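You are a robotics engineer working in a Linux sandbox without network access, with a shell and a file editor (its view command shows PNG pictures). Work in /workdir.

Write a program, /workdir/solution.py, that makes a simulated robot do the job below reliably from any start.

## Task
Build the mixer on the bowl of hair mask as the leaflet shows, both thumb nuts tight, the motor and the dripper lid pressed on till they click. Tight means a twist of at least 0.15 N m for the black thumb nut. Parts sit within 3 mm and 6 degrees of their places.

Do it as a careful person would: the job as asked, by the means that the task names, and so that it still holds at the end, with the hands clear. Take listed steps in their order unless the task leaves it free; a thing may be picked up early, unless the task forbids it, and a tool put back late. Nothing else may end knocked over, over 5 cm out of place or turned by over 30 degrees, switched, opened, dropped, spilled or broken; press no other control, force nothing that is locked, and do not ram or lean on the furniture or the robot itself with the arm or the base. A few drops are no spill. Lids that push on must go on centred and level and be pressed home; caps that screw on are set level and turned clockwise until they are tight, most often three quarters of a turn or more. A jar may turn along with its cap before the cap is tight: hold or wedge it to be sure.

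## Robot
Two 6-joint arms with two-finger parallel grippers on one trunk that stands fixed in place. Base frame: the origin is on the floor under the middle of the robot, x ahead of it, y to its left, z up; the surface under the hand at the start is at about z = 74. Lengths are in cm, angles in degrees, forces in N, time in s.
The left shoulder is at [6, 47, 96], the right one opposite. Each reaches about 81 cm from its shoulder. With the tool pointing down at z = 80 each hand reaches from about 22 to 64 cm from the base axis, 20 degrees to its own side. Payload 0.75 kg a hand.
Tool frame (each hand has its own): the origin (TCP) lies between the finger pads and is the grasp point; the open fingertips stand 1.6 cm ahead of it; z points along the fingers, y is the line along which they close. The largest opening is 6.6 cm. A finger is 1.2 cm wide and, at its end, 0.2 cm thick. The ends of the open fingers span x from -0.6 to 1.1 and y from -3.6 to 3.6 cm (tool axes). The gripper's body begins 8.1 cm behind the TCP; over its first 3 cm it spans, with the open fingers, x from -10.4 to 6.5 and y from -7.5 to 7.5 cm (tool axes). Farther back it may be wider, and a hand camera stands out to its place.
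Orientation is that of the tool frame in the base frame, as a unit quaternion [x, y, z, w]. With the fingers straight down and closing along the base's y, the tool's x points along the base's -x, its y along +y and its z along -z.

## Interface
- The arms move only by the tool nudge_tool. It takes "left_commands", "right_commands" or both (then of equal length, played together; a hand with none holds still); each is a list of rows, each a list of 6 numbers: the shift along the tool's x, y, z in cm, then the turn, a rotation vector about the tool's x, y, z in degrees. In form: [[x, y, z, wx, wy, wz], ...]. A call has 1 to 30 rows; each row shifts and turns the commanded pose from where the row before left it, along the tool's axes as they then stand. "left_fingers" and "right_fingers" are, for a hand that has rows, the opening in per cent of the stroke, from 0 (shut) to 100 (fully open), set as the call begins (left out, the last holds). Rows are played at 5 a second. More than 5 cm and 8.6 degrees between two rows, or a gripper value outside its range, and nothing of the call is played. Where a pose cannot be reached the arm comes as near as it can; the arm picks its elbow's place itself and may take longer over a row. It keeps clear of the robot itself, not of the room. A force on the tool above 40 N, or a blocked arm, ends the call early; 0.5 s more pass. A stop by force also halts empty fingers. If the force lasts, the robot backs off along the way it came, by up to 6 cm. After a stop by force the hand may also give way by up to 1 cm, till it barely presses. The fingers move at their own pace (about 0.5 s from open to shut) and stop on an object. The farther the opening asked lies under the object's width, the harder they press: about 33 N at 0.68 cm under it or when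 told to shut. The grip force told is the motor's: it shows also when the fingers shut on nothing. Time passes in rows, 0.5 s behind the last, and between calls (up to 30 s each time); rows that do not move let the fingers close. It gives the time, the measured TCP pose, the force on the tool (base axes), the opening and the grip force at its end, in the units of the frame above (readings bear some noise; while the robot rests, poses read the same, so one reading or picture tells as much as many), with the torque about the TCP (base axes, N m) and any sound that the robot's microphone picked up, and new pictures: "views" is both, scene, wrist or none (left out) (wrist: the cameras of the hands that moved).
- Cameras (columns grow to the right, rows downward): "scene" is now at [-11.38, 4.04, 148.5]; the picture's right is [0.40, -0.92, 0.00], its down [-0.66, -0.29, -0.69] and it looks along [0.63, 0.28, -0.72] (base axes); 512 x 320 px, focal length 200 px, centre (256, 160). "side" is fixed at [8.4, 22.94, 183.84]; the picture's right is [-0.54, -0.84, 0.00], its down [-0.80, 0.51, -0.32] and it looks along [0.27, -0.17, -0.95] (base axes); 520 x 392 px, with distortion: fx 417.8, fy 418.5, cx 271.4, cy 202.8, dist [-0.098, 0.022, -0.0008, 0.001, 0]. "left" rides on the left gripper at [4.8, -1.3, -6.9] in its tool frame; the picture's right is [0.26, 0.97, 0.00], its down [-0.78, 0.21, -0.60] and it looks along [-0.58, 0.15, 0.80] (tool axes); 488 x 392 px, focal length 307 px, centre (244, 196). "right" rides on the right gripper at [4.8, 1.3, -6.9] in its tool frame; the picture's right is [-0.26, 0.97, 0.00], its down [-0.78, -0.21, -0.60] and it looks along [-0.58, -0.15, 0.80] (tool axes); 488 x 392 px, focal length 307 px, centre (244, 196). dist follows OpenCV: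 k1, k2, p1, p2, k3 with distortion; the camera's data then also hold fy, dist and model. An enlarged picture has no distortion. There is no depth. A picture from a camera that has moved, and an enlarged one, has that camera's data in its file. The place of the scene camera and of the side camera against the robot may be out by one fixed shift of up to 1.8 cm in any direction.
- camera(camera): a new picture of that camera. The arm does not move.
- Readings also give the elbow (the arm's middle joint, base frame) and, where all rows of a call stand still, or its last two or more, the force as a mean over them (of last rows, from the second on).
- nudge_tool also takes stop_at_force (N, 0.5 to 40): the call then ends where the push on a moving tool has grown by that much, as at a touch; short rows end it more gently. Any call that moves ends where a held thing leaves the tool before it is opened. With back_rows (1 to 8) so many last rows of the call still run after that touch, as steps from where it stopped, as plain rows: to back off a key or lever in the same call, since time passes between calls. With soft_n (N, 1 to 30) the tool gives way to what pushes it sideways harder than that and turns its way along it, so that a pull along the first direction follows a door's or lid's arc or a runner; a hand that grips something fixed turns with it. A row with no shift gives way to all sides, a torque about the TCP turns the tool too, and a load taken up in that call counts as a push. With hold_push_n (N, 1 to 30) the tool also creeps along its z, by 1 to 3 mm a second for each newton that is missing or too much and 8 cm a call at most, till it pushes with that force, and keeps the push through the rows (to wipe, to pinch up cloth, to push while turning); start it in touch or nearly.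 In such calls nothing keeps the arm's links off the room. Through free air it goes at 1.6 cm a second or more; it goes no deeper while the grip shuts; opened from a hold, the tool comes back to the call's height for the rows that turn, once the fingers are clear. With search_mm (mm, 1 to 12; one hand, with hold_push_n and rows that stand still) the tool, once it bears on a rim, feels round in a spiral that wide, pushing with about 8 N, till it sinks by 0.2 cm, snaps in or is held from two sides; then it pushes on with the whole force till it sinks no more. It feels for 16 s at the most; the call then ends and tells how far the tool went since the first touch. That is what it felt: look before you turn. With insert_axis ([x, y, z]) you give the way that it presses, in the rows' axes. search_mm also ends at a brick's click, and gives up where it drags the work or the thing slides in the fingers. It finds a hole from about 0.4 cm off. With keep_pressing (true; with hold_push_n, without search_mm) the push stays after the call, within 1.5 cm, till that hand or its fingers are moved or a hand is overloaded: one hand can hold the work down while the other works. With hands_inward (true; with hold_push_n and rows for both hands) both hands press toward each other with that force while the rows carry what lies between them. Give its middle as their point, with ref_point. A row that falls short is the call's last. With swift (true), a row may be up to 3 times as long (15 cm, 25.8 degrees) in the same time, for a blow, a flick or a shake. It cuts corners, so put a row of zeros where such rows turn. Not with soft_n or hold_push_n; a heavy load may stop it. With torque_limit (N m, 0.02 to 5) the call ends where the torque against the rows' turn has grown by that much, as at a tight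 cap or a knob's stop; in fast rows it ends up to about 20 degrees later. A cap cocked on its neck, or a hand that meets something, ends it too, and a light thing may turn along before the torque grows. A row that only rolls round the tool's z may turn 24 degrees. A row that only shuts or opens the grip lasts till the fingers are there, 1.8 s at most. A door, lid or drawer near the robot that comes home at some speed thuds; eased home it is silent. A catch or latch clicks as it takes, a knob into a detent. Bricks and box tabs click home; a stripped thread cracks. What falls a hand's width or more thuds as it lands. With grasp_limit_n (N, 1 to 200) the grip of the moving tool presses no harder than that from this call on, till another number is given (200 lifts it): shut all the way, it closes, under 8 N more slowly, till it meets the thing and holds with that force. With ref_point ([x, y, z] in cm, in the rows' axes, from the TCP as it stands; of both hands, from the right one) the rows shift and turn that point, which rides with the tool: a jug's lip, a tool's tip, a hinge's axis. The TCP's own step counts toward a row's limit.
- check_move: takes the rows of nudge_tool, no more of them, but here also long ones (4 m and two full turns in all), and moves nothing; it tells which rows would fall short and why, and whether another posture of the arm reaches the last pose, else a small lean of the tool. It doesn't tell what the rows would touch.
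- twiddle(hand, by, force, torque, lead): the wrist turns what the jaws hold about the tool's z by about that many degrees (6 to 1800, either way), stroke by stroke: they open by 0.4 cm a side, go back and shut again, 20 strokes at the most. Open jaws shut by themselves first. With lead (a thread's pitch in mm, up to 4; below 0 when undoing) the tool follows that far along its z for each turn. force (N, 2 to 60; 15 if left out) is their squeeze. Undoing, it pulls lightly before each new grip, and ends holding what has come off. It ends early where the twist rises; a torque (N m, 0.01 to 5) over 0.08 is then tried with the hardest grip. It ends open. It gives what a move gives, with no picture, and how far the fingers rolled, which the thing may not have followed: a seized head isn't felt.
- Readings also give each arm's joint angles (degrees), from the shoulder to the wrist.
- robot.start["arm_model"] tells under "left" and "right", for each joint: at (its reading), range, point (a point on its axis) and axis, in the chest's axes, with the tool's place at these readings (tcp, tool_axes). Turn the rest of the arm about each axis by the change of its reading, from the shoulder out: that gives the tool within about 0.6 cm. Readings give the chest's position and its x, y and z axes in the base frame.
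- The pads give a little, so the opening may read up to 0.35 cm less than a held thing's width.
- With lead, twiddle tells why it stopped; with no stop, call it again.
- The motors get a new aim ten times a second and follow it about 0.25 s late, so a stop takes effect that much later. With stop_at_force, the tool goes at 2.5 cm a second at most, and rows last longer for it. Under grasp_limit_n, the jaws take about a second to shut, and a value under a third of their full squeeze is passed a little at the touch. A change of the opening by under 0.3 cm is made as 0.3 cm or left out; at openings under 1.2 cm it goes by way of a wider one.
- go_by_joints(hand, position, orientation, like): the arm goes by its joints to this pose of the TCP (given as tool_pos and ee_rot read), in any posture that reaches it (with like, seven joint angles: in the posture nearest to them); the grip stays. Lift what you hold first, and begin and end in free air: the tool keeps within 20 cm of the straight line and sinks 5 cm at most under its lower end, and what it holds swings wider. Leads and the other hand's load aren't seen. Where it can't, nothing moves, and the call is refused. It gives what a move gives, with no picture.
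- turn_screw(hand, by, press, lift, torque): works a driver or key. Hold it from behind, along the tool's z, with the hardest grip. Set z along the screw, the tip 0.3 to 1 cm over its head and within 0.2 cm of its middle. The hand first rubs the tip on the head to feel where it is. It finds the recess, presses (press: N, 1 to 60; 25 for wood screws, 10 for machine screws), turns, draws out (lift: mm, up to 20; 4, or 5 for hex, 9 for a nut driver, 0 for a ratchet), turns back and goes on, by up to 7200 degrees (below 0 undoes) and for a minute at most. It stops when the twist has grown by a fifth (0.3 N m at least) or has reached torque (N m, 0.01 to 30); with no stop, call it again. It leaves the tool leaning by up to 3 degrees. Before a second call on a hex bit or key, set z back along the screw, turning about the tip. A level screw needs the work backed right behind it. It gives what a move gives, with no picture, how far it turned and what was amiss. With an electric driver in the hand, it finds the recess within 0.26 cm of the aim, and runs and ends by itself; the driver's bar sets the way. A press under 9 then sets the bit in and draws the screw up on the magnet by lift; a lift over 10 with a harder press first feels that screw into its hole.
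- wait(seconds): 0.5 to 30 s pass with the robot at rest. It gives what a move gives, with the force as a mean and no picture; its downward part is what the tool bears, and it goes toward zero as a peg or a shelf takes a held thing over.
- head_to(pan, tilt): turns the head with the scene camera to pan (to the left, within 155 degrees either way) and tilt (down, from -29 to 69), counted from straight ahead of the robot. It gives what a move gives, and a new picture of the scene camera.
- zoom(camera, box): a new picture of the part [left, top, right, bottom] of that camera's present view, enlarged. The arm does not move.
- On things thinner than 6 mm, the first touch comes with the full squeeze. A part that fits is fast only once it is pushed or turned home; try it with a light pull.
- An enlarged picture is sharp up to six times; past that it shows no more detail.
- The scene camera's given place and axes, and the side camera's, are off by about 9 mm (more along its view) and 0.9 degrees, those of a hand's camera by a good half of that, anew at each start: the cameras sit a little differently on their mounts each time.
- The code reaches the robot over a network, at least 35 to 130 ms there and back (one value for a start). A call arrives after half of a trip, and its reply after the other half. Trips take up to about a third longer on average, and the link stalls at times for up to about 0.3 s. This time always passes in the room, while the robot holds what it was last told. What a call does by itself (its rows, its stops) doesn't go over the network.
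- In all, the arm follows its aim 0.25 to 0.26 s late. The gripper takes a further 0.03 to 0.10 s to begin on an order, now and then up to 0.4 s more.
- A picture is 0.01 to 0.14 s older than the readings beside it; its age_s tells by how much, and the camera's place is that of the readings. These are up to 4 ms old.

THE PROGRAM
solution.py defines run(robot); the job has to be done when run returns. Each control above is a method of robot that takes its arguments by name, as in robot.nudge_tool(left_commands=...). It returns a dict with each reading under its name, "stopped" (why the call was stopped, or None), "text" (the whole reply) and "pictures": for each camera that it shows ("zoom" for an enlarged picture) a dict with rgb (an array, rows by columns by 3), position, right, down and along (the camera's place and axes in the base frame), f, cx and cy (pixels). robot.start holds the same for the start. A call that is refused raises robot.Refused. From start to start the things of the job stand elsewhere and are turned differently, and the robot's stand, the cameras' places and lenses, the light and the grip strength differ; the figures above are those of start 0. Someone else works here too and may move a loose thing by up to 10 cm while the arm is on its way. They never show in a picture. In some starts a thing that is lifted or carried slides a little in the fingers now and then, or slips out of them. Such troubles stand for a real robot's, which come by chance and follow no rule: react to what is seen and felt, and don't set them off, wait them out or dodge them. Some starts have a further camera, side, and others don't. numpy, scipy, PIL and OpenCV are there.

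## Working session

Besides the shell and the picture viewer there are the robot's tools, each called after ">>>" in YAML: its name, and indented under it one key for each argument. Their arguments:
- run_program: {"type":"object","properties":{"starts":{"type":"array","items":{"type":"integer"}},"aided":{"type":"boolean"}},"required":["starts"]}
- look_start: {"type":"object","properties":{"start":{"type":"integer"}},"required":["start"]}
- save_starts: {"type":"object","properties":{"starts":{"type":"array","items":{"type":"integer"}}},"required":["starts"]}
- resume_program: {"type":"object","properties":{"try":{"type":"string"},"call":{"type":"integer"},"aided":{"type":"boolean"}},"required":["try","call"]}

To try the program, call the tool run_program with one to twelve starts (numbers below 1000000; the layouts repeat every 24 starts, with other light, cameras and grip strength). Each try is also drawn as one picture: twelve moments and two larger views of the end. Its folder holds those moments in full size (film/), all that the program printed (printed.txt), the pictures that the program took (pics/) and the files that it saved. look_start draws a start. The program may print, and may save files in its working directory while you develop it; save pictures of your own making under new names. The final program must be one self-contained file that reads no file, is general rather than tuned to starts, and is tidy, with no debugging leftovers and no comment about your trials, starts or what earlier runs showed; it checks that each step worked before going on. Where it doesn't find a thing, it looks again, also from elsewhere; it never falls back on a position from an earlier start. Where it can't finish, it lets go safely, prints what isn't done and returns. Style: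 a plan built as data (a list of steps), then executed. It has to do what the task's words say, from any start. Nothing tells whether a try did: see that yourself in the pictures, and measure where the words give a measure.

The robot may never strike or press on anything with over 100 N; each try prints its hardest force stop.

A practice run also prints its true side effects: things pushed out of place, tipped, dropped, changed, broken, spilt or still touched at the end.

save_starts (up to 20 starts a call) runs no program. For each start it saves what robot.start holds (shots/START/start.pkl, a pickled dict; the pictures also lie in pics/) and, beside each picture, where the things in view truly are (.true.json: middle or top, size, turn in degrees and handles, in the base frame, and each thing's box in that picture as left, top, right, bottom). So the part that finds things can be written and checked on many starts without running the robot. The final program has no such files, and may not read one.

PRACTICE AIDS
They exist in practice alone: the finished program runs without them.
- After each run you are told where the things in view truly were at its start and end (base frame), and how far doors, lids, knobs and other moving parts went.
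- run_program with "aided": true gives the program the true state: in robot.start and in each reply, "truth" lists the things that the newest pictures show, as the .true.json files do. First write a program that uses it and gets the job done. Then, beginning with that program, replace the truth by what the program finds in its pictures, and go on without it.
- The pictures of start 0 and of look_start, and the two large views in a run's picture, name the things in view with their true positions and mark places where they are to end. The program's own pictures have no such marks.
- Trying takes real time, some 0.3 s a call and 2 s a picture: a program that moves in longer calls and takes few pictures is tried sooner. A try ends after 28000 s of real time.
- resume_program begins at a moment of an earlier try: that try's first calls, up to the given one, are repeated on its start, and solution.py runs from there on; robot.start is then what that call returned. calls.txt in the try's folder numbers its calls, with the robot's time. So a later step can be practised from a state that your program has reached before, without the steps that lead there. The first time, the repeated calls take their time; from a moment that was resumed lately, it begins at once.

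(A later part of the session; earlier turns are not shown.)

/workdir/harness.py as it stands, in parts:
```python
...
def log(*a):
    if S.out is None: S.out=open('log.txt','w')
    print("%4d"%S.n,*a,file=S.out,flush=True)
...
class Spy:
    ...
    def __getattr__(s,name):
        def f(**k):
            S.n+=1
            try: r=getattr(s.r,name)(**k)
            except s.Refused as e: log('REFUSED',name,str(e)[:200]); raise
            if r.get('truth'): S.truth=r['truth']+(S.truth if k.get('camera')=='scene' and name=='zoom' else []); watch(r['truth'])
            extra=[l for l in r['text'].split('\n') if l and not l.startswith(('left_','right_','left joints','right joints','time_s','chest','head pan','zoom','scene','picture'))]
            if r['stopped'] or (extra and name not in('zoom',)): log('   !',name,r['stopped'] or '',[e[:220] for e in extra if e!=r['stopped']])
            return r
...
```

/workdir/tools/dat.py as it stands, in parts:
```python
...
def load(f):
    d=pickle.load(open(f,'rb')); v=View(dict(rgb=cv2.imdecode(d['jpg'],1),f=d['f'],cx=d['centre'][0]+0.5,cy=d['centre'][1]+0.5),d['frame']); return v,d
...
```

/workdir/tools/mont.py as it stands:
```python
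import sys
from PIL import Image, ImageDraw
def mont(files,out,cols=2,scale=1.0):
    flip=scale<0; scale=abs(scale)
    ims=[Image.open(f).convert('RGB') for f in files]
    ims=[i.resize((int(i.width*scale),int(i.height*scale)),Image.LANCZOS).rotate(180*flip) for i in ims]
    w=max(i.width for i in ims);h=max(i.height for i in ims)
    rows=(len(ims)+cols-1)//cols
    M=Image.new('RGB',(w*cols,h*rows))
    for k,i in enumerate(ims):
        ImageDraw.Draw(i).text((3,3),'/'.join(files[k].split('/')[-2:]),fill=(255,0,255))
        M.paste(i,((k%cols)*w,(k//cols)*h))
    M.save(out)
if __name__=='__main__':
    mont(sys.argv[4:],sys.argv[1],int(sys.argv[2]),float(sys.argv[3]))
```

```bash
cd /workdir; sed -i "s/'zoom','scene','picture'))\]/'zoom','scene','picture','stops so far','taken'))]/" harness.py; cat > tools/seg.sh <<'E'
#!/bin/bash
# seg.sh run start from to
grep -v -e "m fingers" -e "stops so far" /workdir/runs/$1_start$2/log.txt | awk -v a=$3 -v b=$4 '$1>=a && $1<=b' | cut -c1-${W:-170}
E
chmod +x tools/seg.sh; tools/seg.sh 041 38 972 1008; echo; tools/seg.sh 041 39 1008 1032; echo; tools/seg.sh 041 33 917 961
```

```text
 973  travel right [ 49.  51.  52. -40.  85. -92.] short -0.3
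 975   m r drip pin score 0.74 seen 71 step [-0.02 -0.09  0.23  0.3  -0.17 -0.09] chi 1 true [ 0.07  0.28 -0.14] tilt 0.3/0
 975   m r drip pin score 0.75 seen 70 step [ 0.03 -0.09  0.04 -0.4   0.11 -6.99] chi 4 true [ 0.07  0.22 -0.01] tilt 0.1/0
 975   m FAIL r drip pin score 0.05 seen 102 step [ -0.34  -0.1    0.81 -16.38  -6.88 -14.7 ] chi 12 true [ 0.35  0.14 -1.59] tilt 118.7/0
 975   m FAIL r drip pin score 0.29 seen 68 step [-0.5   0.49  2.08  0.86  0.71  0.05] chi 25 true [ 0.35  0.14 -1.59] tilt 118.7/0
 975   m r drip pin score 0.74 seen 71 step [-0.02 -0.09  0.23  0.3  -0.17 -0.09] chi 1 true [ 0.07  0.28 -0.14] tilt 0.3/0
 975   m r drip pin score 0.75 seen 70 step [ 0.03 -0.09  0.04 -0.4   0.11 -6.99] chi 4 true [ 0.07  0.22 -0.01] tilt 0.1/0
 975 IDENT drip pin [ 55.57 -17.28  78.69] tilt 0 true [ 0.07  0.22 -0.01] 0
 975 PICK right drip pin pitch -75 w 1.5 at [ 55.57 -17.28  78.69]
 975  travel right [ 5. 50. 88. 95. 70. 43.] short -0.1
 978   m r drip pin score 0.82 seen 75 step [ 0.02  0.09 -0.07  0.25  0.14  0.34] chi 2 true [ 0.08  0.24 -0.02] tilt 0.1/0
 980   settle [ 0.02 -0.05 -0.03 -0.11  0.48 -0.2 ]
 982   moved red drip pin [55.5, -17.5, 78.7] -90.0 -> [56.3, -15.7, 78.7] -123.0
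 982   fingers right 0 -> 0.0 26.2
 983   fingers right 2.5 -> 2.5 0.1
 984 MISHAP drip pin: the fingers did not get the drip pin
 985 STEP drip pin
 985  travel right [ -5. -15. 100.   0.  85.  47.] short -0.4
 986  travel left [32. 27. 69.  5. 96.  2.] short -0.5
 988   m l dripper lid score 0.89 seen 272 step [ 0.01  0.04 -0.02 -0.23 -0.36 -0.06] chi 2 true [-0.26  0.08  0.08] tilt 0.1/0
 988   m l lid score 0.53 seen 50 step [ 0.01  0.   -0.09  0.02  0.09 -0.  ] chi 1 true [-0.24  0.18  0.09] tilt 0.3/0
 988   m l cover score 0.64 seen 101 step [ 0.03 -0.02 -0.06  0.07  0.    0.04] chi 1 true [-0.26  0.12  0.04] tilt 0.1/0
 988   m l thumb nut score 0.69 seen 27 step [-0.02  0.03 -0.01 -0.22 -0.16  0.14] chi 3 true [-0.25  0.21  0.15] tilt 0.3/0
 988   m l thumb nut score 0.66 seen 19 step [ 0.   -0.03 -0.03  0.02  0.02  0.08] chi 1 true [-0.24  0.14  0.1 ] tilt 0.2/0
 988  travel left [-20. -15. 100.   0.  85.   2.] short -0.5
 989  travel right [31. 48. 47.  5. 85. 32.] short -0.4
 992  travel right [ 9. 40. 75. 54. 66. 78.] short -0.2
 994   m FAIL r drip pin score 0.20 seen 88 step [ 0.03  0.56 -0.31 -1.17  1.27 -7.54] chi 7 true [ 1.15 -1.35 -3.6 ] tilt 75.9/0
 994   m FAIL r drip pin score 0.05 seen 110 step [ 0.04  0.74 -0.63 -8.59  8.76  5.93] chi 3 true [ 1.15 -1.35 -3.6 ] tilt 75.9/0
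 994   m FAIL r drip pin score 0.53 seen 101 step [ 0.47  2.52  0.33 15.74 -8.89  9.41] chi 84 true [-0.43 -2.26 -0.43] tilt 18.0/0
 994   m FAIL r drip pin score 0.72 seen 81 step [ 0.4   2.58  0.31 16.03 -8.66  9.08] chi 85 true [-0.43 -2.26 -0.43] tilt 18.0/0
 994   m r drip pin score 0.52 seen 100 step [-0.75  0.72  0.2   0.02 -0.32  1.73] chi 7 true [ 0.09  0.25 -0.19] tilt 0.3/0
 994   m r drip pin score 0.72 seen 81 step [ -0.11   0.06   0.08   0.31   0.34 -13.07] chi 4 true [-0.    0.27 -0.02] tilt 0.2/0
 994   m r drip pin score 0.52 seen 100 step [-0.75  0.72  0.2   0.02 -0.32  1.73] chi 7 true [ 0.09  0.25 -0.19] tilt 0.3/0
 994   m r drip pin score 0.72 seen 81 step [ -0.11   0.06   0.08   0.31   0.34 -13.07] chi 4 true [-0.    0.27 -0.02] tilt 0.2/0
 994 IDENT drip pin [ 56.3  -15.43  78.68] tilt 0 true [-0.    0.27 -0.02] 0
 994 PICK right drip pin pitch -75 w 1.5 at [ 56.3  -15.43  78.68]
 994  travel right [ 6. 59. 70. 85. 78. 53.] short -0.2
 996   m r drip pin score 0.71 seen 85 step [ 0.01  0.08 -0.07  0.16  0.18 -5.57] chi 2 true [ 0.01  0.3  -0.02] tilt 0.3/0
1000   settle [ 0.1  -0.06  0.06  0.08 -0.35  0.03]
1002   moved red drip pin [56.3, -15.7, 78.7] -123.0 -> [56.5, -15.7, 78.7] -135.0
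1002   fingers right 0 -> 1.33 32.8
1004   m r drip pin score 0.63 seen 100 step [ 0.01 -0.06  0.03  0.03 -0.47  0.26] chi 0 true [ 0.01  0.3  -0.07] tilt 0.4/1
1004  travel right [  68.   57.   39.  -67.   29. -104.] short -0.1
1007 FIT right drip pin pitch -75

1009   m r drip pin score 0.76 seen 69 step [-0.06  0.05  0.19 -0.32 -0.39 -0.01] chi 0 true [-0.88 -0.02 -0.16] tilt 0.5/0
1009   m r drip pin score 0.75 seen 71 step [-0.07  0.16  0.04  0.37  0.51  5.25] chi 11 true [-0.93  0.06  0.03] tilt 0.0/0
1009   m FAIL r drip pin score 0.23 seen 80 step [-0.45  0.28  1.73 -3.79 -3.57 -0.12] chi 13 true [-0.92  0.44 -2.33] tilt 104.2/0
1009   m FAIL r drip pin score 0.05 seen 98 step [ 1.19  0.1   0.26  0.17 -0.4   7.84] chi 6 true [-0.92  0.44 -2.33] tilt 104.2/0
1009   m r drip pin score 0.76 seen 69 step [-0.06  0.05  0.19 -0.32 -0.39 -0.01] chi 0 true [-0.88 -0.02 -0.16] tilt 0.5/0
1009   m r drip pin score 0.75 seen 71 step [-0.07  0.16  0.04  0.37  0.51  5.25] chi 11 true [-0.93  0.06  0.03] tilt 0.0/0
1009 IDENT drip pin [ 60.27 -17.44  78.73] tilt 0 true [-0.93  0.06  0.03] 0
1009 PICK right drip pin pitch 90 w 1.5 at [ 60.27 -17.44  78.73]
1009  travel right [  48.   59.   86. -121.   71.  150.] short -0.0
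1012   m r drip pin score 0.44 seen 69 step [ 0.09 -0.02  0.02  0.03  0.07 -0.63] chi 1 true [-0.91  0.05  0.03] tilt 0.0/0
1015   settle [-0.02  0.04 -0.11  0.08  0.31  0.02]
1017   fingers right 0 -> 2.0 32.7
1018   fingers right 2.5 -> 2.52 0.1
1019   moved red drip pin [61.2, -17.5, 78.7] -90.0 -> [58.5, -17.1, 78.7] -91.0
1019 MISHAP drip pin: the fingers did not get the drip pin
1020 STEP drip pin
1020  travel right [ -5. -15. 100.   0.  85.  90.] short -0.3
1021  travel left [10. 32. 60. 15. 83. 11.] short -0.5
1023   m l dripper lid score 0.72 seen 307 step [-0.04  0.01 -0.04  0.05 -0.02  0.22] chi 1 true [-1.11  0.12  0.06] tilt 0.1/0
1023   m l lid score 0.48 seen 37 step [ 0.01  0.04  0.05  0.09 -0.   -0.04] chi 1 true [-1.02  0.04  0.04] tilt 0.5/0
1023   m l cover score 0.74 seen 41 step [-0.02 -0.01 -0.09 -0.03  0.01 -0.16] chi 2 true [-0.99  0.06 -0.01] tilt 0.6/0
1023   m l dripper score 0.69 seen 27 step [-0.01 -0.01  0.    0.02 -0.13  0.04] chi 0 true [-1.07  0.11  0.03] tilt 0.1/0
1023   m l thumb nut score 0.68 seen 92 step [-0.01 -0.01 -0.04  0.09 -0.03 -0.02] chi 1 true [-1.03 -0.01  0.02] tilt 0.2/0
1023  travel left [-20. -15. 100.   0.  85.  11.] short -0.5
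1024  travel right [30. 45. 53.  1. 67. 88.] short -0.3
1027  travel right [11. 52. 53. 43. 72. 87.] short -0.2
1029   m FAIL r drip pin score 0.16 seen 99 step [-0.35 -0.41 -0.02  5.01 -4.5   5.42] chi 5 true [ 1.87  1.15 -2.52] tilt 100.8/0
1029   m FAIL r drip pin score 0.04 seen 98 step [ 0.99  0.1   0.11 -1.9  -2.08 15.57] chi 5 true [ 1.87  1.15 -2.52] tilt 100.8/0
1029   m FAIL r drip pin score 0.13 seen 95 step [-1.    0.42  2.08 -1.77  9.19 -2.68] chi 16 true [ 3.51 -1.07 -3.28] tilt 101.4/0
1029   m FAIL r drip pin score 0.02 seen 129 step [-0.16 -0.31  0.73 -2.86  8.85  3.16] chi 1 true [ 3.51 -1.07 -3.28] tilt 101.4/0
1029   m FAIL r drip pin score 0.05 seen 69 step [ -0.68   0.14   0.08  -4.2  -13.82  -1.28] chi 4 true [ 3.5  -0.66 -0.56] tilt 24.4/0
1029   m FAIL r drip pin score 0.03 seen 115 step [ 0.14 -0.09 -0.12 -0.    2.44 -0.06] chi 0 true [ 3.5  -0.66 -0.56] tilt 24.4/0
1029   m r drip pin score 0.57 seen 48 step [-1.88  0.44  0.45  6.95 -5.17 11.75] chi 19 true [-0.19 -0.69 -0.16] tilt 15.7/0
1029   m FAIL r drip pin score 0.27 seen 129 step [ -0.34   0.25   0.15   5.47   1.42 -18.8 ] chi 51 true [-0.19 -0.69 -0.16] tilt 15.7/0
1029   m r drip pin score 0.57 seen 48 step [-1.88  0.44  0.45  6.95 -5.17 11.75] chi 19 true [-0.19 -0.69 -0.16] tilt 15.7/0
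1029   m FAIL r drip pin score 0.27 seen 129 step [ -0.34   0.25   0.15   5.47   1.42 -18.8 ] chi 51 true [-0.19 -0.69 -0.16] tilt 15.7/0
1029 IDENT drip pin [ 58.31 -17.79  78.54] tilt 15 true [-0.19 -0.69 -0.16] 0
1029 PICK right drip pin pitch 90 w 1.5 at [ 58.31 -17.79  78.54]
1029  travel right [  10.   55.   88.  102.   68. -156.] short -0.1
1032   m FAIL r drip pin score 0.08 seen 109 step [-0.22 -0.19  0.02 -1.62  0.17  7.62] chi 14 true [-0.19 -0.69 -0.16] tilt 15.7/0
1032   m FAIL r drip pin score 0.11 seen 108 step [-0.36 -0.5  -0.12  0.11  0.03  1.05] chi 5 true [-0.19 -0.69 -0.16] tilt 15.7/0
1032   m FAIL r drip pin score 0.11 seen 108 step [-0.35 -0.55 -0.13 -0.52 -0.03  1.99] chi 1 true [-0.19 -0.69 -0.16] tilt 15.7/0
1032   m FAIL r drip pin score 0.11 seen 104 step [-0.63 -1.55 -0.37 -4.84 -0.43 -7.37] chi 5 true [-0.19 -0.69 -0.16] tilt 15.7/0
1032 MISHAP drip pin: the drip pin is not where it was thought to be

 918   m r drip pin score 0.78 seen 70 step [-0.09 -0.08  0.28  0.42 -0.21  0.09] chi 1 true [-0.19 -0.15 -0.08] tilt 0.5/0
 918   m r drip pin score 0.76 seen 78 step [ 0.08 -0.13 -0.07 -0.2  -0.16  9.5 ] chi 5 true [-0.23 -0.2   0.04] tilt 0.4/0
 918   m FAIL r drip pin score 0.31 seen 64 step [-0.67 -0.55  2.34  4.89 -3.24 -0.69] chi 26 true [-0.08 -0.41 -2.52] tilt 100.7/0
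 918   m FAIL r drip pin score 0.04 seen 78 step [ 0.36 -0.63  0.11 -0.39 -0.28 -4.63] chi 2 true [-0.08 -0.41 -2.52] tilt 100.7/0
 918   m FAIL r drip pin score 0.19 seen 89 step [ -0.48  -0.3    1.64  -8.49 -10.54  -5.57] chi 6 true [ 1.91  0.37 -3.25] tilt 87.0/0
 918   m r drip pin score 0.78 seen 70 step [-0.09 -0.08  0.28  0.42 -0.21  0.09] chi 1 true [-0.19 -0.15 -0.08] tilt 0.5/0
 918   m r drip pin score 0.76 seen 78 step [ 0.08 -0.13 -0.07 -0.2  -0.16  9.5 ] chi 5 true [-0.23 -0.2   0.04] tilt 0.4/0
 918 IDENT drip pin [ 54.27 -18.1   78.74] tilt 0 true [-0.23 -0.2   0.04] 0
 918 PICK right drip pin pitch 90 w 1.5 at [ 54.27 -18.1   78.74]
 918  travel right [   9.   60.   84.   93.   83. -148.] short -0.2
 921   m r drip pin score 0.39 seen 70 step [ 0.11  0.09  0.08 -0.12  0.04  2.79] chi 10 true [-0.17 -0.22  0.09] tilt 0.4/0
 921   m r drip pin score 0.39 seen 71 step [ 0.12  0.12  0.1  -0.15 -0.09  3.56] chi 3 true [-0.12 -0.11  0.13] tilt 0.4/0
 921   m r drip pin score 0.35 seen 73 step [  0.13   0.33   0.24  -2.01   1.21 -10.17] chi 16 true [-0.09  0.11  0.27] tilt 1.8/0
 921   m FAIL r drip pin score 0.37 seen 72 step [ 0.13 -0.11  0.14 -6.4   0.65  5.7 ] chi 21 true [-0.23 -0.2   0.04] tilt 0.4/0
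 925   settle [ 0.02 -0.04  0.07  0.22 -0.46  0.02]
 927   fingers right 0 -> 2.02 33.0
 928   fingers right 2.5 -> 2.53 1.0
 929   moved red drip pin [54.5, -17.9, 78.7] -89.0 -> [54.3, -18.5, 78.7] -90.0
 929 MISHAP drip pin: the fingers did not get the drip pin
 930 STEP drip pin
 930  travel right [ -5. -15. 100.   0.  85. -90.] short -0.3
 931  travel left [31. 24. 74.  2. 85.  1.] short -0.5
 933   m l dripper lid score 0.86 seen 306 step [ 0.   -0.01  0.01  0.05  0.   -0.02] chi 0 true [ 0.06 -0.22  0.06] tilt 0.3/0
 933   m l lid score 0.58 seen 50 step [ 0.01 -0.03 -0.01 -0.01 -0.09  0.01] chi 1 true [ 0.03 -0.11  0.1 ] tilt 0.3/0
 933   m l cover score 0.68 seen 96 step [ 0.04 -0.04 -0.1   0.19  0.07 -0.02] chi 2 true [ 0.04 -0.17  0.04] tilt 0.0/0
 933   m l dripper score 0.86 seen 25 step [-0.01 -0.    0.02  0.01  0.01 -0.  ] chi 0 true [ 0.06 -0.22  0.13] tilt 0.3/0
 933   m l thumb nut score 0.63 seen 38 step [ 0.14 -0.06 -0.18 -0.07 -0.05  0.05] chi 1 true [ 0.   -0.15  0.14] tilt 0.2/0
 933  travel left [-20. -15. 100.   0.  85.   1.] short -0.5
 934  travel right [ 32.  49.  45.  -7.  86. -94.] short -0.4
 937  travel right [  48.   50.   47.  -37.   84. -134.] short -0.1
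 939   m r drip pin score 0.77 seen 70 step [ 0.03 -0.1   0.27  0.28  0.3   0.08] chi 1 true [-0.24 -0.08 -0.1 ] tilt 0.4/0
 939   m r drip pin score 0.73 seen 66 step [ 0.02 -0.04  0.06 -0.4  -0.2  -5.12] chi 3 true [-0.23 -0.12 -0.02] tilt 0.2/0
 939   m FAIL r drip pin score 0.13 seen 82 step [-0.26  0.11  0.17 -2.64 -1.53 -4.31] chi 3 true [-0.88  0.02 -2.38] tilt 103.3/0
 939   m FAIL r drip pin score 0.07 seen 94 step [ 1.68  0.64 -0.27  5.94 -5.87 -7.37] chi 13 true [-0.88  0.02 -2.38] tilt 103.3/0
 939   m r drip pin score 0.49 seen 50 step [-0.61 -0.9   0.8  -1.2   5.99  4.16] chi 16 true [-0.53  1.45  0.05] tilt 24.8/0
 939   m FAIL r drip pin score 0.18 seen 111 step [ 0.07 -0.2   0.33 -0.1  -0.09 -0.26] chi 10 true [-0.53  1.45  0.05] tilt 24.8/0
 939   m r drip pin score 0.77 seen 70 step [ 0.03 -0.1   0.27  0.28  0.3   0.08] chi 1 true [-0.24 -0.08 -0.1 ] tilt 0.4/0
 939   m r drip pin score 0.73 seen 66 step [ 0.02 -0.04  0.06 -0.4  -0.2  -5.12] chi 3 true [-0.23 -0.12 -0.02] tilt 0.2/0
 939 IDENT drip pin [ 54.07 -18.62  78.68] tilt 0 true [-0.23 -0.12 -0.02] 0
 939 PICK right drip pin pitch 0 w 1.5 at [ 54.07 -18.62  78.68]
 939  travel right [33. 51. 46. -7. 83. 21.] short -0.2
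 942   m r drip pin score 0.84 seen 67 step [ 0.03 -0.07  0.05  0.03 -0.3  -1.42] chi 4 true [-0.17 -0.18 -0.01] tilt 0.0/0
 943   settle [-0.04 -0.05  0.18  0.14  0.01  0.06]
 945   fingers right 0 -> 1.31 32.7
 947   m r drip pin score 0.62 seen 80 step [ 0.08  0.01  0.01  0.09 -2.4  -0.  ] chi 1 true [-0.15 -0.22 -0.02] tilt 1.8/1
 947 PASS right [90, -90, 90, -90, 105, 105, -135, -135]
 947  travel right [45. 12. 70. 23. 72. 37.] short -0.2
 948  travel left [ 47.  21.  56.  37.  69. -49.] short -0.2
 950   m r drip pin score 0.61 seen 80 step [-0.   -0.01  0.   -0.06 -0.05 -0.01] chi 0 true [-0.14 -0.13 -0.03] tilt 39.9/40
 951   m l drip pin score 0.65 seen 74 step [-0.01 -0.23  0.05  0.35  0.62  0.38] chi 11 true [-0.17 -0.24  0.1 ] tilt 40.1/40
 953   m l drip pin score 0.64 seen 75 step [ 0.04 -0.11 -0.09  0.22  0.06  0.02] chi 5 true [-0.17 -0.24  0.12] tilt 40.2/40
 955   settle [ 0.02 -0.01 -0.08 -0.05 -0.26  0.05]
 957   fingers left 0 -> 1.7 32.8
 958    ! nudge_tool  ['heard: thud']
 958   fingers right 2.2 -> 2.02 0.0
 960   m FAIL l drip pin score 0.20 seen 78 step [-0.1  -0.25  0.15 -1.42 -0.22  0.26] chi 8 true [ 4.8  10.03 36.01] tilt 37.4/90
 960   m FAIL l drip pin score 0.20 seen 75 step [ -0.1   -0.79   0.06 -13.58  -0.6    0.86] chi 11 true [ 4.8  10.03 36.01] tilt 37.4/90
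 960   m FAIL l drip pin score 0.22 seen 76 step [ -0.17  -1.27   0.05 -24.39   1.19   1.52] chi 5 true [ 4.8  10.03 36.01] tilt 37.4/90
 960   m FAIL l drip pin score 0.20 seen 71 step [ -0.21  -1.16   0.07 -23.73   2.28   1.87] chi 1 true [ 4.8  10.03 36.01] tilt 37.4/90
 960 MISHAP drip pin: the drip pin can't be made out in the hand
 961   fingers left 0 -> 1.7 33.4
```

```bash
cd /workdir; cat runs/041_start38/printed.txt | tail -30; tail -5 runs/041_start38/calls.txt; ls runs/041_start38/pics | tail -20; python3 - <<'E'
import json,glob
for t in json.load(open(glob.glob('/workdir/shots/0/pics/*scene*.true.json')[0]))['things']: print({k:v for k,v in t.items() if k!='box'})
E
```

```text
beater 2: the beater is not where it was thought to be
bush 2: the bush is not where it was thought to be
orange gear 2: the orange gear was stopped on its way down
drip pin: the fingers did not get the drip pin
drip pin: the drip pin does not go on
drip pin: the drip pin does not go on
The mixer is built.
1338 2161.2 s zoom
1339 2164.6 s nudge_tool
1340 2164.7 s zoom
1341 2164.8 s zoom
1342 2169.0 s nudge_tool
966_zoom.json
966_zoom.png
967_zoom.json
967_zoom.png
969_zoom.json
969_zoom.png
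971_zoom.json
971_zoom.png
978_zoom.json
978_zoom.png
980_zoom.json
980_zoom.png
989_zoom.json
989_zoom.png
990_zoom.json
990_zoom.png
992_zoom.json
992_zoom.png
994_zoom.json
994_zoom.png
{'name': 'mixer bowl', 'centre': [46.6, 19.0, 78.4], 'size': [15.6, 15.6, 8.8], 'yaw': -99.0, 'tilt': 0, 'foot_top_z': [74.0, 82.8]}
{'name': 'wire beater', 'centre': [34.2, 56.9, 80.0], 'size': [4.2, 4.2, 10.4], 'yaw': -25.0, 'tilt': 0, 'foot_top_z': [74.8, 85.2]}
{'name': 'orange gear', 'centre': [33.9, -25.6, 75.4], 'size': [4.3, 4.3, 1.6], 'yaw': 122.0, 'tilt': 17, 'foot_top_z': [73.8, 77.0]}
{'name': 'wire beater', 'centre': [35.0, 37.4, 80.0], 'size': [4.2, 4.2, 10.4], 'yaw': -135.0, 'tilt': 0, 'foot_top_z': [74.8, 85.2]}
{'name': 'grey bush', 'centre': [41.6, 59.8, 75.5], 'size': [2.2, 2.1, 1.4], 'yaw': -95.0, 'tilt': 0, 'foot_top_z': [74.8, 76.2]}
{'name': 'orange gear', 'centre': [57.9, -23.8, 75.6], 'size': [4.3, 4.3, 1.6], 'yaw': 105.0, 'tilt': 0, 'foot_top_z': [74.8, 76.4]}
{'name': 'bowl lid', 'centre': [50.5, 39.7, 77.5], 'size': [16.0, 16.0, 5.4], 'yaw': 78.0, 'tilt': 0, 'foot_top_z': [74.8, 80.2]}
{'name': 'blue gear', 'centre': [37.4, -6.7, 76.1], 'size': [3.1, 3.1, 2.6], 'yaw': 91.0, 'tilt': 0, 'foot_top_z': [74.8, 77.4]}
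{'name': 'gear cover', 'centre': [45.4, -6.2, 77.2], 'size': [13.2, 9.4, 4.8], 'yaw': -92.0, 'tilt': 0, 'foot_top_z': [74.8, 79.6]}
{'name': 'oil dripper', 'centre': [57.8, 2.2, 77.1], 'size': [3.8, 3.8, 6.2], 'yaw': 139.0, 'tilt': 0, 'foot_top_z': [74.0, 80.2]}
{'name': 'red drip pin', 'centre': [57.3, -18.1, 78.7], 'size': [1.5, 1.5, 7.2], 'yaw': -92.0, 'tilt': 0, 'foot_top_z': [75.1, 82.2]}
{'name': 'black thumb nut', 'centre': [55.7, -14.8, 75.8], 'size': [2.2, 2.2, 2.0], 'yaw': -109.0, 'tilt': 0, 'foot_top_z': [74.8, 76.8]}
{'name': 'black thumb nut', 'centre': [37.0, -1.3, 75.8], 'size': [2.2, 2.2, 2.0], 'yaw': -4.0, 'tilt': 0, 'foot_top_z': [74.8, 76.8]}
{'name': 'cordless motor', 'centre': [47.2, -23.2, 77.0], 'size': [4.4, 4.4, 9.8], 'yaw': 74.0, 'tilt': 90, 'foot_top_z': [74.8, 79.2]}
{'name': 'dripper lid', 'centre': [60.6, -12.1, 75.5], 'size': [4.0, 4.0, 1.5], 'yaw': -97.0, 'tilt': 0, 'foot_top_z': [74.8, 76.3]}
{'name': 'parts board', 'centre': [46.5, -11.7, 77.3], 'size': [27.0, 31.0, 6.6], 'yaw': -92.0, 'tilt': 0, 'foot_top_z': [74.0, 80.6]}
```

```bash
cd /workdir; ls runs/041_start38/pics | sort -n | awk -F_ '$1>=975 && $1<=1015' | grep png | tr '\n' ' '; python3 tools/mont.py v/a.png 3 0.8 runs/041_start38/m/0975_drippin.jpg runs/041_start38/m/0978_drippin.jpg runs/041_start38/m/0994_drippin.jpg runs/041_start38/pics/980_zoom.png runs/041_start38/pics/992_zoom.png runs/041_start38/pics/994_zoom.png; sed -n 975,990p runs/041_start38/calls.txt
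```

```text
978_zoom.png 980_zoom.png 989_zoom.png 990_zoom.png 992_zoom.png 994_zoom.png 1000_zoom.png 1004_zoom.png 1005_zoom.png 975 1616.0 s zoom
976 1623.4 s nudge_tool
977 1628.0 s nudge_tool
978 1628.0 s zoom
979 1629.2 s nudge_tool
980 1630.2 s nudge_tool
981 1631.6 s nudge_tool
982 1632.9 s nudge_tool
983 1634.3 s nudge_tool
984 1636.1 s nudge_tool
985 1638.0 s nudge_tool
986 1642.2 s nudge_tool
987 1645.8 s nudge_tool
988 1645.8 s zoom
989 1650.0 s nudge_tool
990 1653.8 s nudge_tool
```

View /workdir/v/a.png

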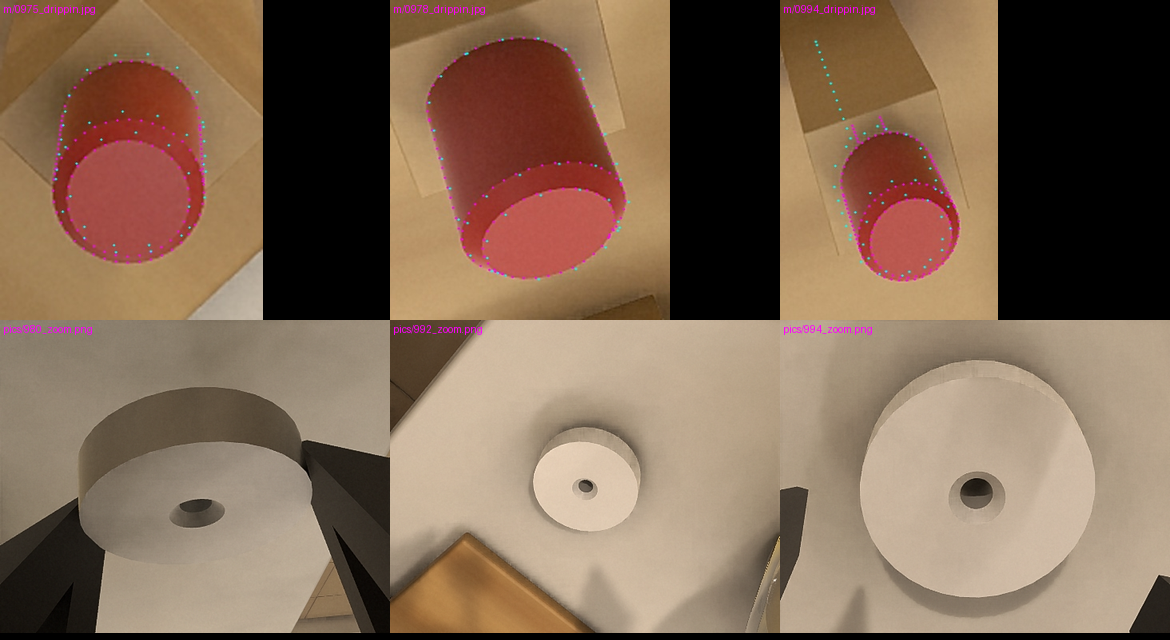

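```bash
cd /workdir; python3 tools/mont.py v/a.png 4 0.9 runs/041_start29/m/0901_drippin.jpg runs/041_start29/m/0907_drippin.jpg runs/041_start29/m/1034_drippin.jpg runs/041_start29/m/1153_drippin.jpg runs/041_start34/m/0903_drippin.jpg runs/041_start34/m/0908_drippin.jpg runs/041_start34/m/1046_drippin.jpg runs/041_start34/m/1163_drippin.jpg
```

```text
(no output)
```

View /workdir/v/a.png

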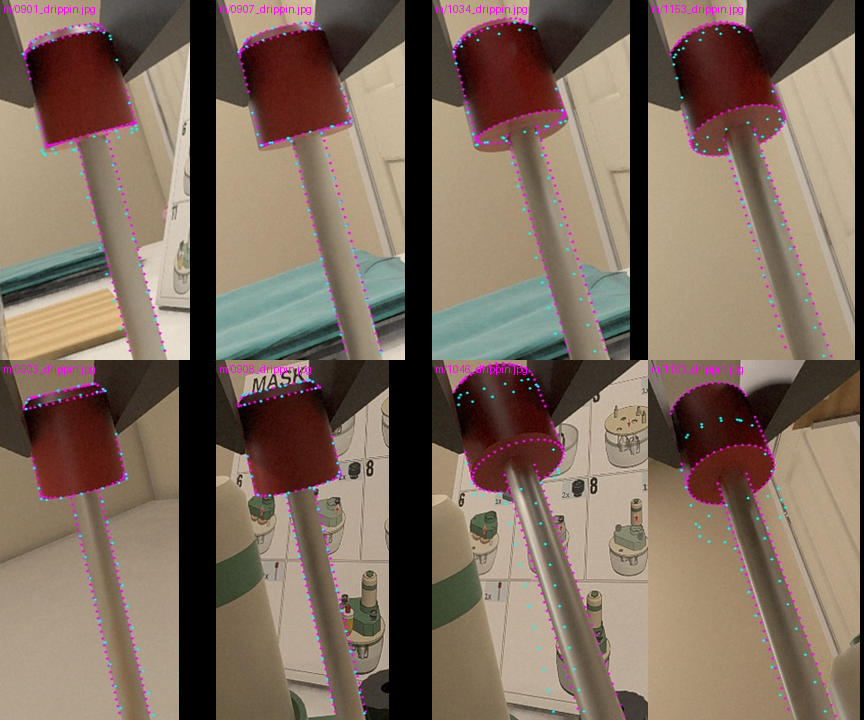

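```bash
cd /workdir; for s in 38 39 36; do echo == $s; grep -v -e "m fingers" -e "stops so" runs/041_start$s/log.txt | awk '/FIT .* drip pin/{f=1} f' | grep -e FIT -e MISHAP -e sink -e SEAT -e "m . drip" | awk '{if($2=="sink"){printf "%s ", $7} else print "\n"$0}' | cut -c1-420 | grep -v '^$' | head -24; done; ls runs/041_start38/m | grep dripper.jpg | head -5
```

```text
== 38
1007 FIT right drip pin pitch -75
1012   m r drip pin score 0.62 seen 100 step [-0.02 -0.    0.01  0.05  0.14  0.  ] chi 0 true [-0.23  0.24  0.06] tilt 0.1/1
1013   m r dripper lid score 0.80 seen 197 step [-0.02 -0.02  0.05 -0.04  0.04 -0.02] chi 0 true [-0.27  0.1   0.07] tilt 0.1/0
aside aside aside aside aside aside aside aside aside aside aside aside aside aside aside aside aside aside aside aside aside aside aside aside aside aside aside aside aside aside aside aside aside aside aside aside aside aside aside aside aside aside aside aside aside aside aside aside aside aside 
1129 MISHAP drip pin: the drip pin does not go on
1132 FIT right drip pin pitch -75
1134   m r drip pin score 0.62 seen 99 step [ 0.04  0.07  0.01  1.36 -0.75  0.06] chi 3 true [-0.23  0.2   0.04] tilt 1.8/1
1135   m r dripper lid score 0.77 seen 167 step [ 0.18  0.06  0.04 -0.05 -0.   -0.83] chi 7 true [-0.29  0.16  0.08] tilt 0.1/0
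aside aside aside aside aside aside aside aside aside aside aside aside aside aside aside aside aside aside aside aside aside aside aside aside aside aside aside aside aside aside aside aside aside aside aside aside aside aside aside aside aside aside aside aside aside aside aside aside aside aside aside 
1252 MISHAP drip pin: the drip pin does not go on
1275   m l dripper lid score 0.88 seen 271 step [ 0.02  0.01  0.01 -0.13 -0.22 -0.11] chi 1 true [-0.27  0.07  0.08] tilt 0.2/0
1281   m r drip pin score 0.44 seen 141 step [ 0.09 -0.04 -0.35 -0.21 -0.45 -0.01] chi 1 true [-0.06 -0.01 -0.26] tilt 98.6/98
1281   m r drip pin score 0.44 seen 143 step [ 0.02  0.19  0.12  3.03 -1.32  0.71] chi 7 true [-0.13  0.03  0.11] tilt 98.5/98
1281   m r drip pin score 0.44 seen 141 step [ 0.09 -0.04 -0.35 -0.21 -0.45 -0.01] chi 1 true [-0.06 -0.01 -0.26] tilt 98.6/98
1281   m r drip pin score 0.44 seen 143 step [ 0.02  0.19  0.12  3.03 -1.32  0.71] chi 7 true [-0.13  0.03  0.11] tilt 98.5/98
1283   m r drip pin score 0.39 seen 136 step [ 0.04 -0.02 -0.1  -0.18  0.08 -0.18] chi 1 true [-0.13  0.01  0.1 ] tilt 98.5/98
1283   m r drip pin score 0.39 seen 134 step [ 0.04 -0.02 -0.09 -0.96  0.29 -0.34] chi 1 true [-0.12  0.01  0.08] tilt 98.6/98
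1283   m r drip pin score 0.40 seen 137 step [ 0.04 -0.02 -0.1   0.27 -0.06 -0.08] chi 0 true [-0.1   0.01  0.04] tilt 98.4/98
1283   m r drip pin score 0.41 seen 138 step [ 0.05 -0.01 -0.11  0.13  0.04 -0.11] chi 0 true [-0.09  0.02  0.01] tilt 98.4/98
1289   m r drip pin score 0.48 seen 125 step [ 0.06  0.03 -0.26  0.44  2.22  1.23] chi 3 true [-0.06 -0.01 -0.12] tilt 96.4/98
1292   m r drip pin score 0.57 seen 127 step [-0.02 -0.02  0.05 -0.79  0.1  -0.72] chi 2 true [-0.09 -0.01 -0.12] tilt 63.4/64
1293   m l drip pin score 0.80 seen 62 step [ 0.04  0.03  0.24 -0.43 -0.33  0.04] chi 7 true [-0.04 -0.04  0.07] tilt 63.8/64
1295   m l drip pin score 0.77 seen 63 step [ 0.07 -0.    0.03 -0.02 -0.3  -0.05] chi 5 true [-0.06  0.02  0.08] tilt 63.9/64
1304   m l drip pin score 0.59 seen 87 step [ 0.05 -0.04 -0.04 -0.29 -0.26  0.32] chi 0 true [0.03 0.06 0.07] tilt 64.1/65
== 39
1131 FIT left drip pin pitch 0
1136   m l drip pin score 0.60 seen 78 step [ 0.   -0.01 -0.01 -0.21 -0.12 -0.  ] chi 0 true [-1.06  0.09 -0.01] tilt 0.3/0
1137   m l dripper lid score 0.86 seen 280 step [ 0.01  0.01 -0.03 -0.17 -0.14  0.1 ] chi 1 true [-1.06  0.11  0.05] tilt 0.2/0
aside aside aside aside aside aside aside aside aside aside aside aside 
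1157   m l dripper lid score 0.79 seen 212 step [-0.03  0.02  0.01 -0.05 -0.18  0.11] chi 1 true [-1.    0.03  0.04] tilt 0.2/0
1158   m l drip pin score 0.71 seen 49 step [-0.24  0.2  -0.57  1.18  0.84  0.81] chi 14 true [-1.03  0.16  0.09] tilt 1.0/0
1158 SEAT drip pin [0.04 0.07 1.  ]
1160   m l dripper score 0.59 seen 22 step [ 0.06 -0.02 -0.03  0.08  0.   -0.24] chi 1 true [-0.97  0.02  0.01] tilt 0.7/0
1160   m l drip pin score 0.76 seen 30 step [ 0.02  0.06 -0.17  0.13 -0.05  0.18] chi 1 true [-1.02  0.17  0.06] tilt 1.3/0
1160   m l dripper lid score 0.72 seen 144 step [-0.02  0.    0.05 -0.03 -0.07  0.04] chi 0 true [-0.99  0.02  0.02] tilt 0.4/0
1168 MISHAP The mixer is built.
== 36
1062 FIT right drip pin pitch -60
1067   m r drip pin score 0.48 seen 90 step [-0.01  0.    0.    0.05  0.14 -0.01] chi 0 true [ 0.18 -0.41  0.07] tilt 0.4/1
1068   m r dripper lid score 0.79 seen 184 step [-0.05  0.09 -0.02 -0.13  0.04 -0.16] chi 2 true [ 0.2  -0.47  0.1 ] tilt 0.0/0
aside aside aside aside aside aside aside aside aside aside aside aside aside aside aside 
1091   m r dripper lid score 0.86 seen 171 step [ 0.03 -0.07 -0.03 -0.07  0.06  0.2 ] chi 2 true [ 0.23 -0.43  0.07] tilt 0.0/0
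1092   m r drip pin score 0.75 seen 61 step [ 0.18  0.04 -0.15  0.58 -0.74 -0.37] chi 3 true [ 0.33 -0.43  0.03] tilt 0.9/0
1092 SEAT drip pin [ 0.15 -0.05  0.95]
1094   m l dripper score 0.77 seen 54 step [ 0.1  -0.21 -0.3   0.2  -0.14 -0.1 ] chi 3 true [ 0.33 -0.45  0.02] tilt 0.4/0
1094   m l drip pin score 0.61 seen 39 step [ 0.12 -0.21 -0.12 -0.22  0.08 -0.01] chi 3 true [ 0.38 -0.49  0.09] tilt 0.8/0
1094   m l dripper lid score 0.80 seen 168 step [ 0.01 -0.01  0.    0.05 -0.    0.02] chi 0 true [ 0.3  -0.45  0.04] tilt 0.2/0
1102 MISHAP The mixer is built.
0877_dripper.jpg
0880_dripper.jpg
0888_dripper.jpg
0893_dripper.jpg
0908_dripper.jpg
```

```bash
cd /workdir; grep -v -e "m fingers" -e "stops so" runs/041_start38/log.txt | awk '/FIT .* drip pin/{f=1} f' | grep -e FIT -e MISHAP -e sink | awk '{if($2=="sink"){printf "%s ", $6} else print "\n"$0}' | cut -c1-420 | grep -v '^$' | head -24;  grep -v -e "m fingers" -e "stops so" runs/041_start39/log.txt | awk '/FIT .* drip pin/{f=1} f' | grep -e sink | cut -c1-150; python3 tools/mont.py v/a.png 4 0.8 runs/041_start38/m/1012_drippin.jpg runs/041_start38/m/1013_dripperlid.jpg $(ls runs/041_start38/m/*dripper.jpg | head -6)
```

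```text
1007 FIT right drip pin pitch -75
5.38 4.72 4.28 3.85 3.46 2.97 2.63 2.28 2.16 2.18 2.24 1.88 1.83 2.14 2.46 1.82 1.87 2.19 2.22 2.62 2.34 2.12 2.08 2.35 3.05 3.22 3.52 4.34 4.64 4.49 4.05 3.64 3.42 2.79 2.47 2.43 2.27 2.13 1.84 1.62 1.51 1.42 1.19 1.23 1.49 2.22 2.69 2.76 2.38 2.45 
1129 MISHAP drip pin: the drip pin does not go on
1132 FIT right drip pin pitch -75
5.33 5.16 4.94 4.37 3.89 3.42 3.04 2.15 2.16 1.49 1.63 1.78 1.64 1.69 2.24 2.21 2.58 2.89 2.33 1.86 1.99 1.72 1.71 1.64 1.27 1.51 1.51 1.12 1.57 1.63 1.94 2.63 3.01 2.89 2.23 2.30 2.14 2.13 2.10 1.72 1.64 1.51 1.72 2.57 2.68 3.07 2.90 3.14 2.76 2.18 2.00 
1252 MISHAP drip pin: the drip pin does not go on
1306 FIT left drip pin pitch 0
5.55 5.11 4.68 4.24 3.82 3.27 2.90 2.47 1.89 1.55 1.11 0.61 0.15 -0.07 -0.07 
1342 MISHAP The mixer is built.
1142   sink to 5.29 at 5.10 aside [0. 0.] off [-0.01 -0.02 -0.   -0.16  0.1  -0.05] F [26.7, -7.4, 3.8] gap 1.33
1143   sink to 4.65 at 4.87 aside [0. 0.] off [-0.05 -0.19 -0.   -0.07  0.02 -0.05] F [14.6, -4.1, 1.5] gap 1.33
1144   sink to 4.20 at 4.69 aside [0. 0.] off [ 0.12 -0.18 -0.   -0.22 -0.31 -0.05] F [17.8, -4.3, 4.0] gap 1.33
1145   sink to 3.75 at 3.57 aside [0. 0.] off [ 0.01 -0.11 -0.   -0.07  0.02 -0.04] F [25.0, -7.9, 2.9] gap 1.33
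1146   sink to 3.12 at 2.95 aside [0. 0.] off [-0.01 -0.09 -0.   -0.07  0.02 -0.21] F [25.3, -8.7, 2.2] gap 1.33
1147   sink to 2.50 at 2.36 aside [0. 0.] off [-0.08 -0.05 -0.   -0.07  0.02 -0.04] F [12.7, -4.7, -0.3] gap 1.33
1148   sink to 1.91 at 2.10 aside [0. 0.] off [ 0.05 -0.04  0.   -0.06 -0.14  0.12] F [5.3, -2.0, 4.1] gap 1.33
1149   sink to 1.46 at 1.63 aside [0. 0.] off [ 0.03 -0.03  0.   -0.06 -0.14  0.12] F [5.1, -0.5, 3.7] gap 1.33
1150   sink to 1.01 at 1.43 aside [0. 0.] off [ 0.14 -0.06  0.   -0.14 -0.39  0.12] F [2.3, -1.3, 4.3] gap 1.33
1151   sink to 0.56 at 0.54 aside [0. 0.] off [ 0.06 -0.04  0.   -0.22 -0.31  0.04] F [7.8, -2.7, 3.3] gap 1.33
1152   sink to 0.09 at 0.14 aside [0. 0.] off [ 0.06 -0.03  0.   -0.22 -0.31  0.04] F [7.7, -2.9, 3.7] gap 1.33
1153   sink to -0.25 at 0.23 aside [0. 0.] off [ 0.23 -0.21  0.   -0.3  -0.55 -0.21] F [-15.1, 4.8, 0.0] gap 1.33
```

View /workdir/v/a.png

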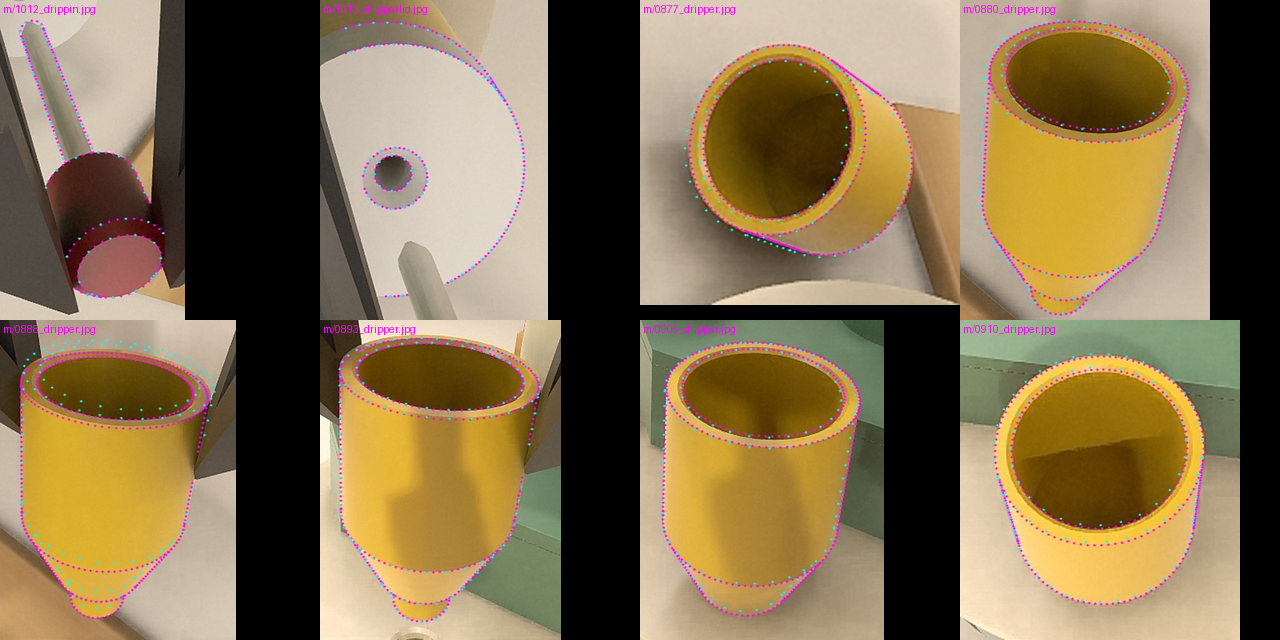

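```bash
cd /workdir; W=150 tools/seg.sh 041 38 1004 1075 | grep -v "  m "
```

```text
1004  travel right [  68.   57.   39.  -67.   29. -104.] short -0.1
1007 FIT right drip pin pitch -75
1011   settle [ 0.15 -0.03  0.18  0.05 -0.08 -0.08]
1017   settle [-0.1  -0.03 -0.26 -0.37  0.26  0.29]
1018   sink to 5.19 at 5.38 aside [0. 0.] off [ 0.03 -0.02  0.    0.23 -0.03 -0.02] F [0.4, -0.8, 4.4] gap 1.33
1019   sink to 4.74 at 4.72 aside [0. 0.] off [ 0.05  0.07  0.    0.26 -0.1   0.01] F [1.5, 4.3, 2.4] gap 1.33
1020   sink to 4.27 at 4.28 aside [0. 0.] off [ 0.02  0.06  0.    0.05 -0.01  0.04] F [-1.2, -4.9, 5.2] gap 1.33
1021   sink to 3.82 at 3.85 aside [0. 0.] off [ 0.04 -0.04  0.    0.02 -0.01 -0.22] F [-0.1, 1.3, 2.9] gap 1.33
1022   sink to 3.37 at 3.46 aside [0. 0.] off [ 0.06 -0.01  0.    0.02  0.   -0.19] F [-2.3, -3.5, 4.7] gap 1.33
1023   sink to 2.92 at 2.97 aside [0. 0.] off [ 0.02 -0.03  0.    0.01  0.02 -0.14] F [-2.0, -4.2, 3.8] gap 1.33
1024   sink to 2.47 at 2.63 aside [0. 0.] off [ 0.    0.01  0.    0.19  0.   -0.14] F [0.3, 2.3, 3.1] gap 1.33
1025   sink to 2.02 at 2.28 aside [0. 0.] off [ 0.03  0.07  0.    0.25 -0.13 -0.11] F [-0.4, 0.5, 4.6] gap 1.33
1026   sink to 1.57 at 2.16 aside [0. 0.] off [ 0.09  0.03  0.   -0.07 -0.59  0.13] F [-3.6, -6.6, 7.2] gap 1.33
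1029   settle [-0.04  0.06  0.07 -0.06 -0.18  0.05]
1030   sink to 1.71 at 2.18 aside [0.08 0.08] off [ 0.11 -0.05  0.   -0.39 -1.06  0.35] F [-0.3, 2.8, 5.5] gap 1.33
1031   sink to 1.26 at 2.24 aside [0.08 0.08] off [ 0.22  0.04  0.   -0.18 -1.16  0.32] F [-7.6, -16.6, 9.0] gap 1.33
1034   settle [-0.08 -0.08 -0.69 -0.31  0.42 -0.09]
1035   sink to 1.30 at 1.88 aside [-0.08  0.08] off [ 0.01  0.08  0.    0.47 -0.2   0.08] F [-0.3, -0.5, 4.8] gap 1.33
1036   sink to 0.85 at 1.83 aside [-0.08  0.08] off [ 0.11  0.11  0.    0.47 -0.63  0.11] F [-5.4, -15.0, 8.7] gap 1.33
1039   settle [ 0.03 -0.1  -0.3  -0.25  0.03 -0.1 ]
1040   sink to 1.28 at 2.14 aside [-0.08 -0.08] off [ 0.02  0.22  0.    0.71 -0.36  0.07] F [-4.5, -10.1, 4.3] gap 1.33
1043   settle [-0.03 -0.12  0.08 -0.33 -0.03 -0.24]
1044   sink to 1.69 at 2.46 aside [ 0.08 -0.08] off [ 0.13  0.17  0.    0.73 -0.27 -0.04] F [-2.1, -0.9, 4.4] gap 1.33
1045   sink to 1.24 at 1.82 aside [ 0.08 -0.08] off [ 0.01  0.09  0.    0.45 -0.35  0.21] F [-2.8, -7.7, 3.0] gap 1.33
1046   sink to 0.79 at 1.87 aside [ 0.08 -0.08] off [-0.06  0.21  0.    1.13  0.1   0.13] F [-6.2, -15.2, 8.2] gap 1.33
1049   settle [ 0.01  0.02  0.21  0.25 -0.12  0.04]
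1050   sink to 1.42 at 2.19 aside [0.22 0.  ] off [ 0.09  0.08  0.    0.4  -0.5   0.06] F [-6.5, -12.4, 5.5] gap 1.33
1051   sink to 0.97 at 2.22 aside [0.22 0.  ] off [ 0.15  0.12  0.    0.3  -0.88  0.18] F [-7.8, -18.1, 7.9] gap 1.33
1054   settle [-0.07  0.08  0.24  0.39  0.01  0.14]
1055   sink to 1.77 at 2.62 aside [0.16 0.16] off [-0.04  0.15  0.    0.7  -0.14  0.04] F [-3.5, -8.5, 4.4] gap 1.33
1058   settle [ 0.08 -0.04 -0.15  0.03  0.02 -0.02]
1059   sink to 2.17 at 2.34 aside [0.   0.22] off [ 0.02 -0.09  0.   -0.25 -0.2  -0.29] F [-6.2, -17.7, 4.6] gap 1.33
1060   sink to 1.72 at 2.12 aside [0.   0.22] off [ 0.13 -0.01  0.   -0.09 -0.12  0.01] F [-2.0, 1.6, 2.6] gap 1.33
1061   sink to 1.27 at 2.08 aside [0.   0.22] off [ 0.04  0.11  0.    0.17 -0.52  0.14] F [-1.3, 1.0, 3.2] gap 1.33
1064   settle [-0.07 -0.06 -0.39 -0.36  0.16  0.11]
1065   sink to 1.44 at 2.35 aside [-0.16  0.16] off [-0.01  0.14 -0.    0.56 -0.18  0.1 ] F [-4.7, -14.6, 3.6] gap 1.33
1068   settle [ 0.12 -0.06  0.19 -0.05 -0.43  0.02]
1069   sink to 1.90 at 3.05 aside [-0.22  0.  ] off [ 0.11  0.16 -0.    0.83 -0.42  0.11] F [-2.3, -5.6, 3.1] gap 1.33
1072   settle [ 0.02 -0.    0.11  0.02 -0.14  0.14]
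1073   sink to 2.60 at 3.22 aside [-0.16 -0.16] off [ 0.07 -0.07 -0.    0.18 -0.16 -0.02] F [-0.8, 0.0, 1.3] gap 1.33
1074   sink to 2.15 at 3.52 aside [-0.16 -0.16] off [ 0.1   0.11 -0.    0.9  -0.65 -0.04] F [-2.2, -6.6, 4.3] gap 1.33
```

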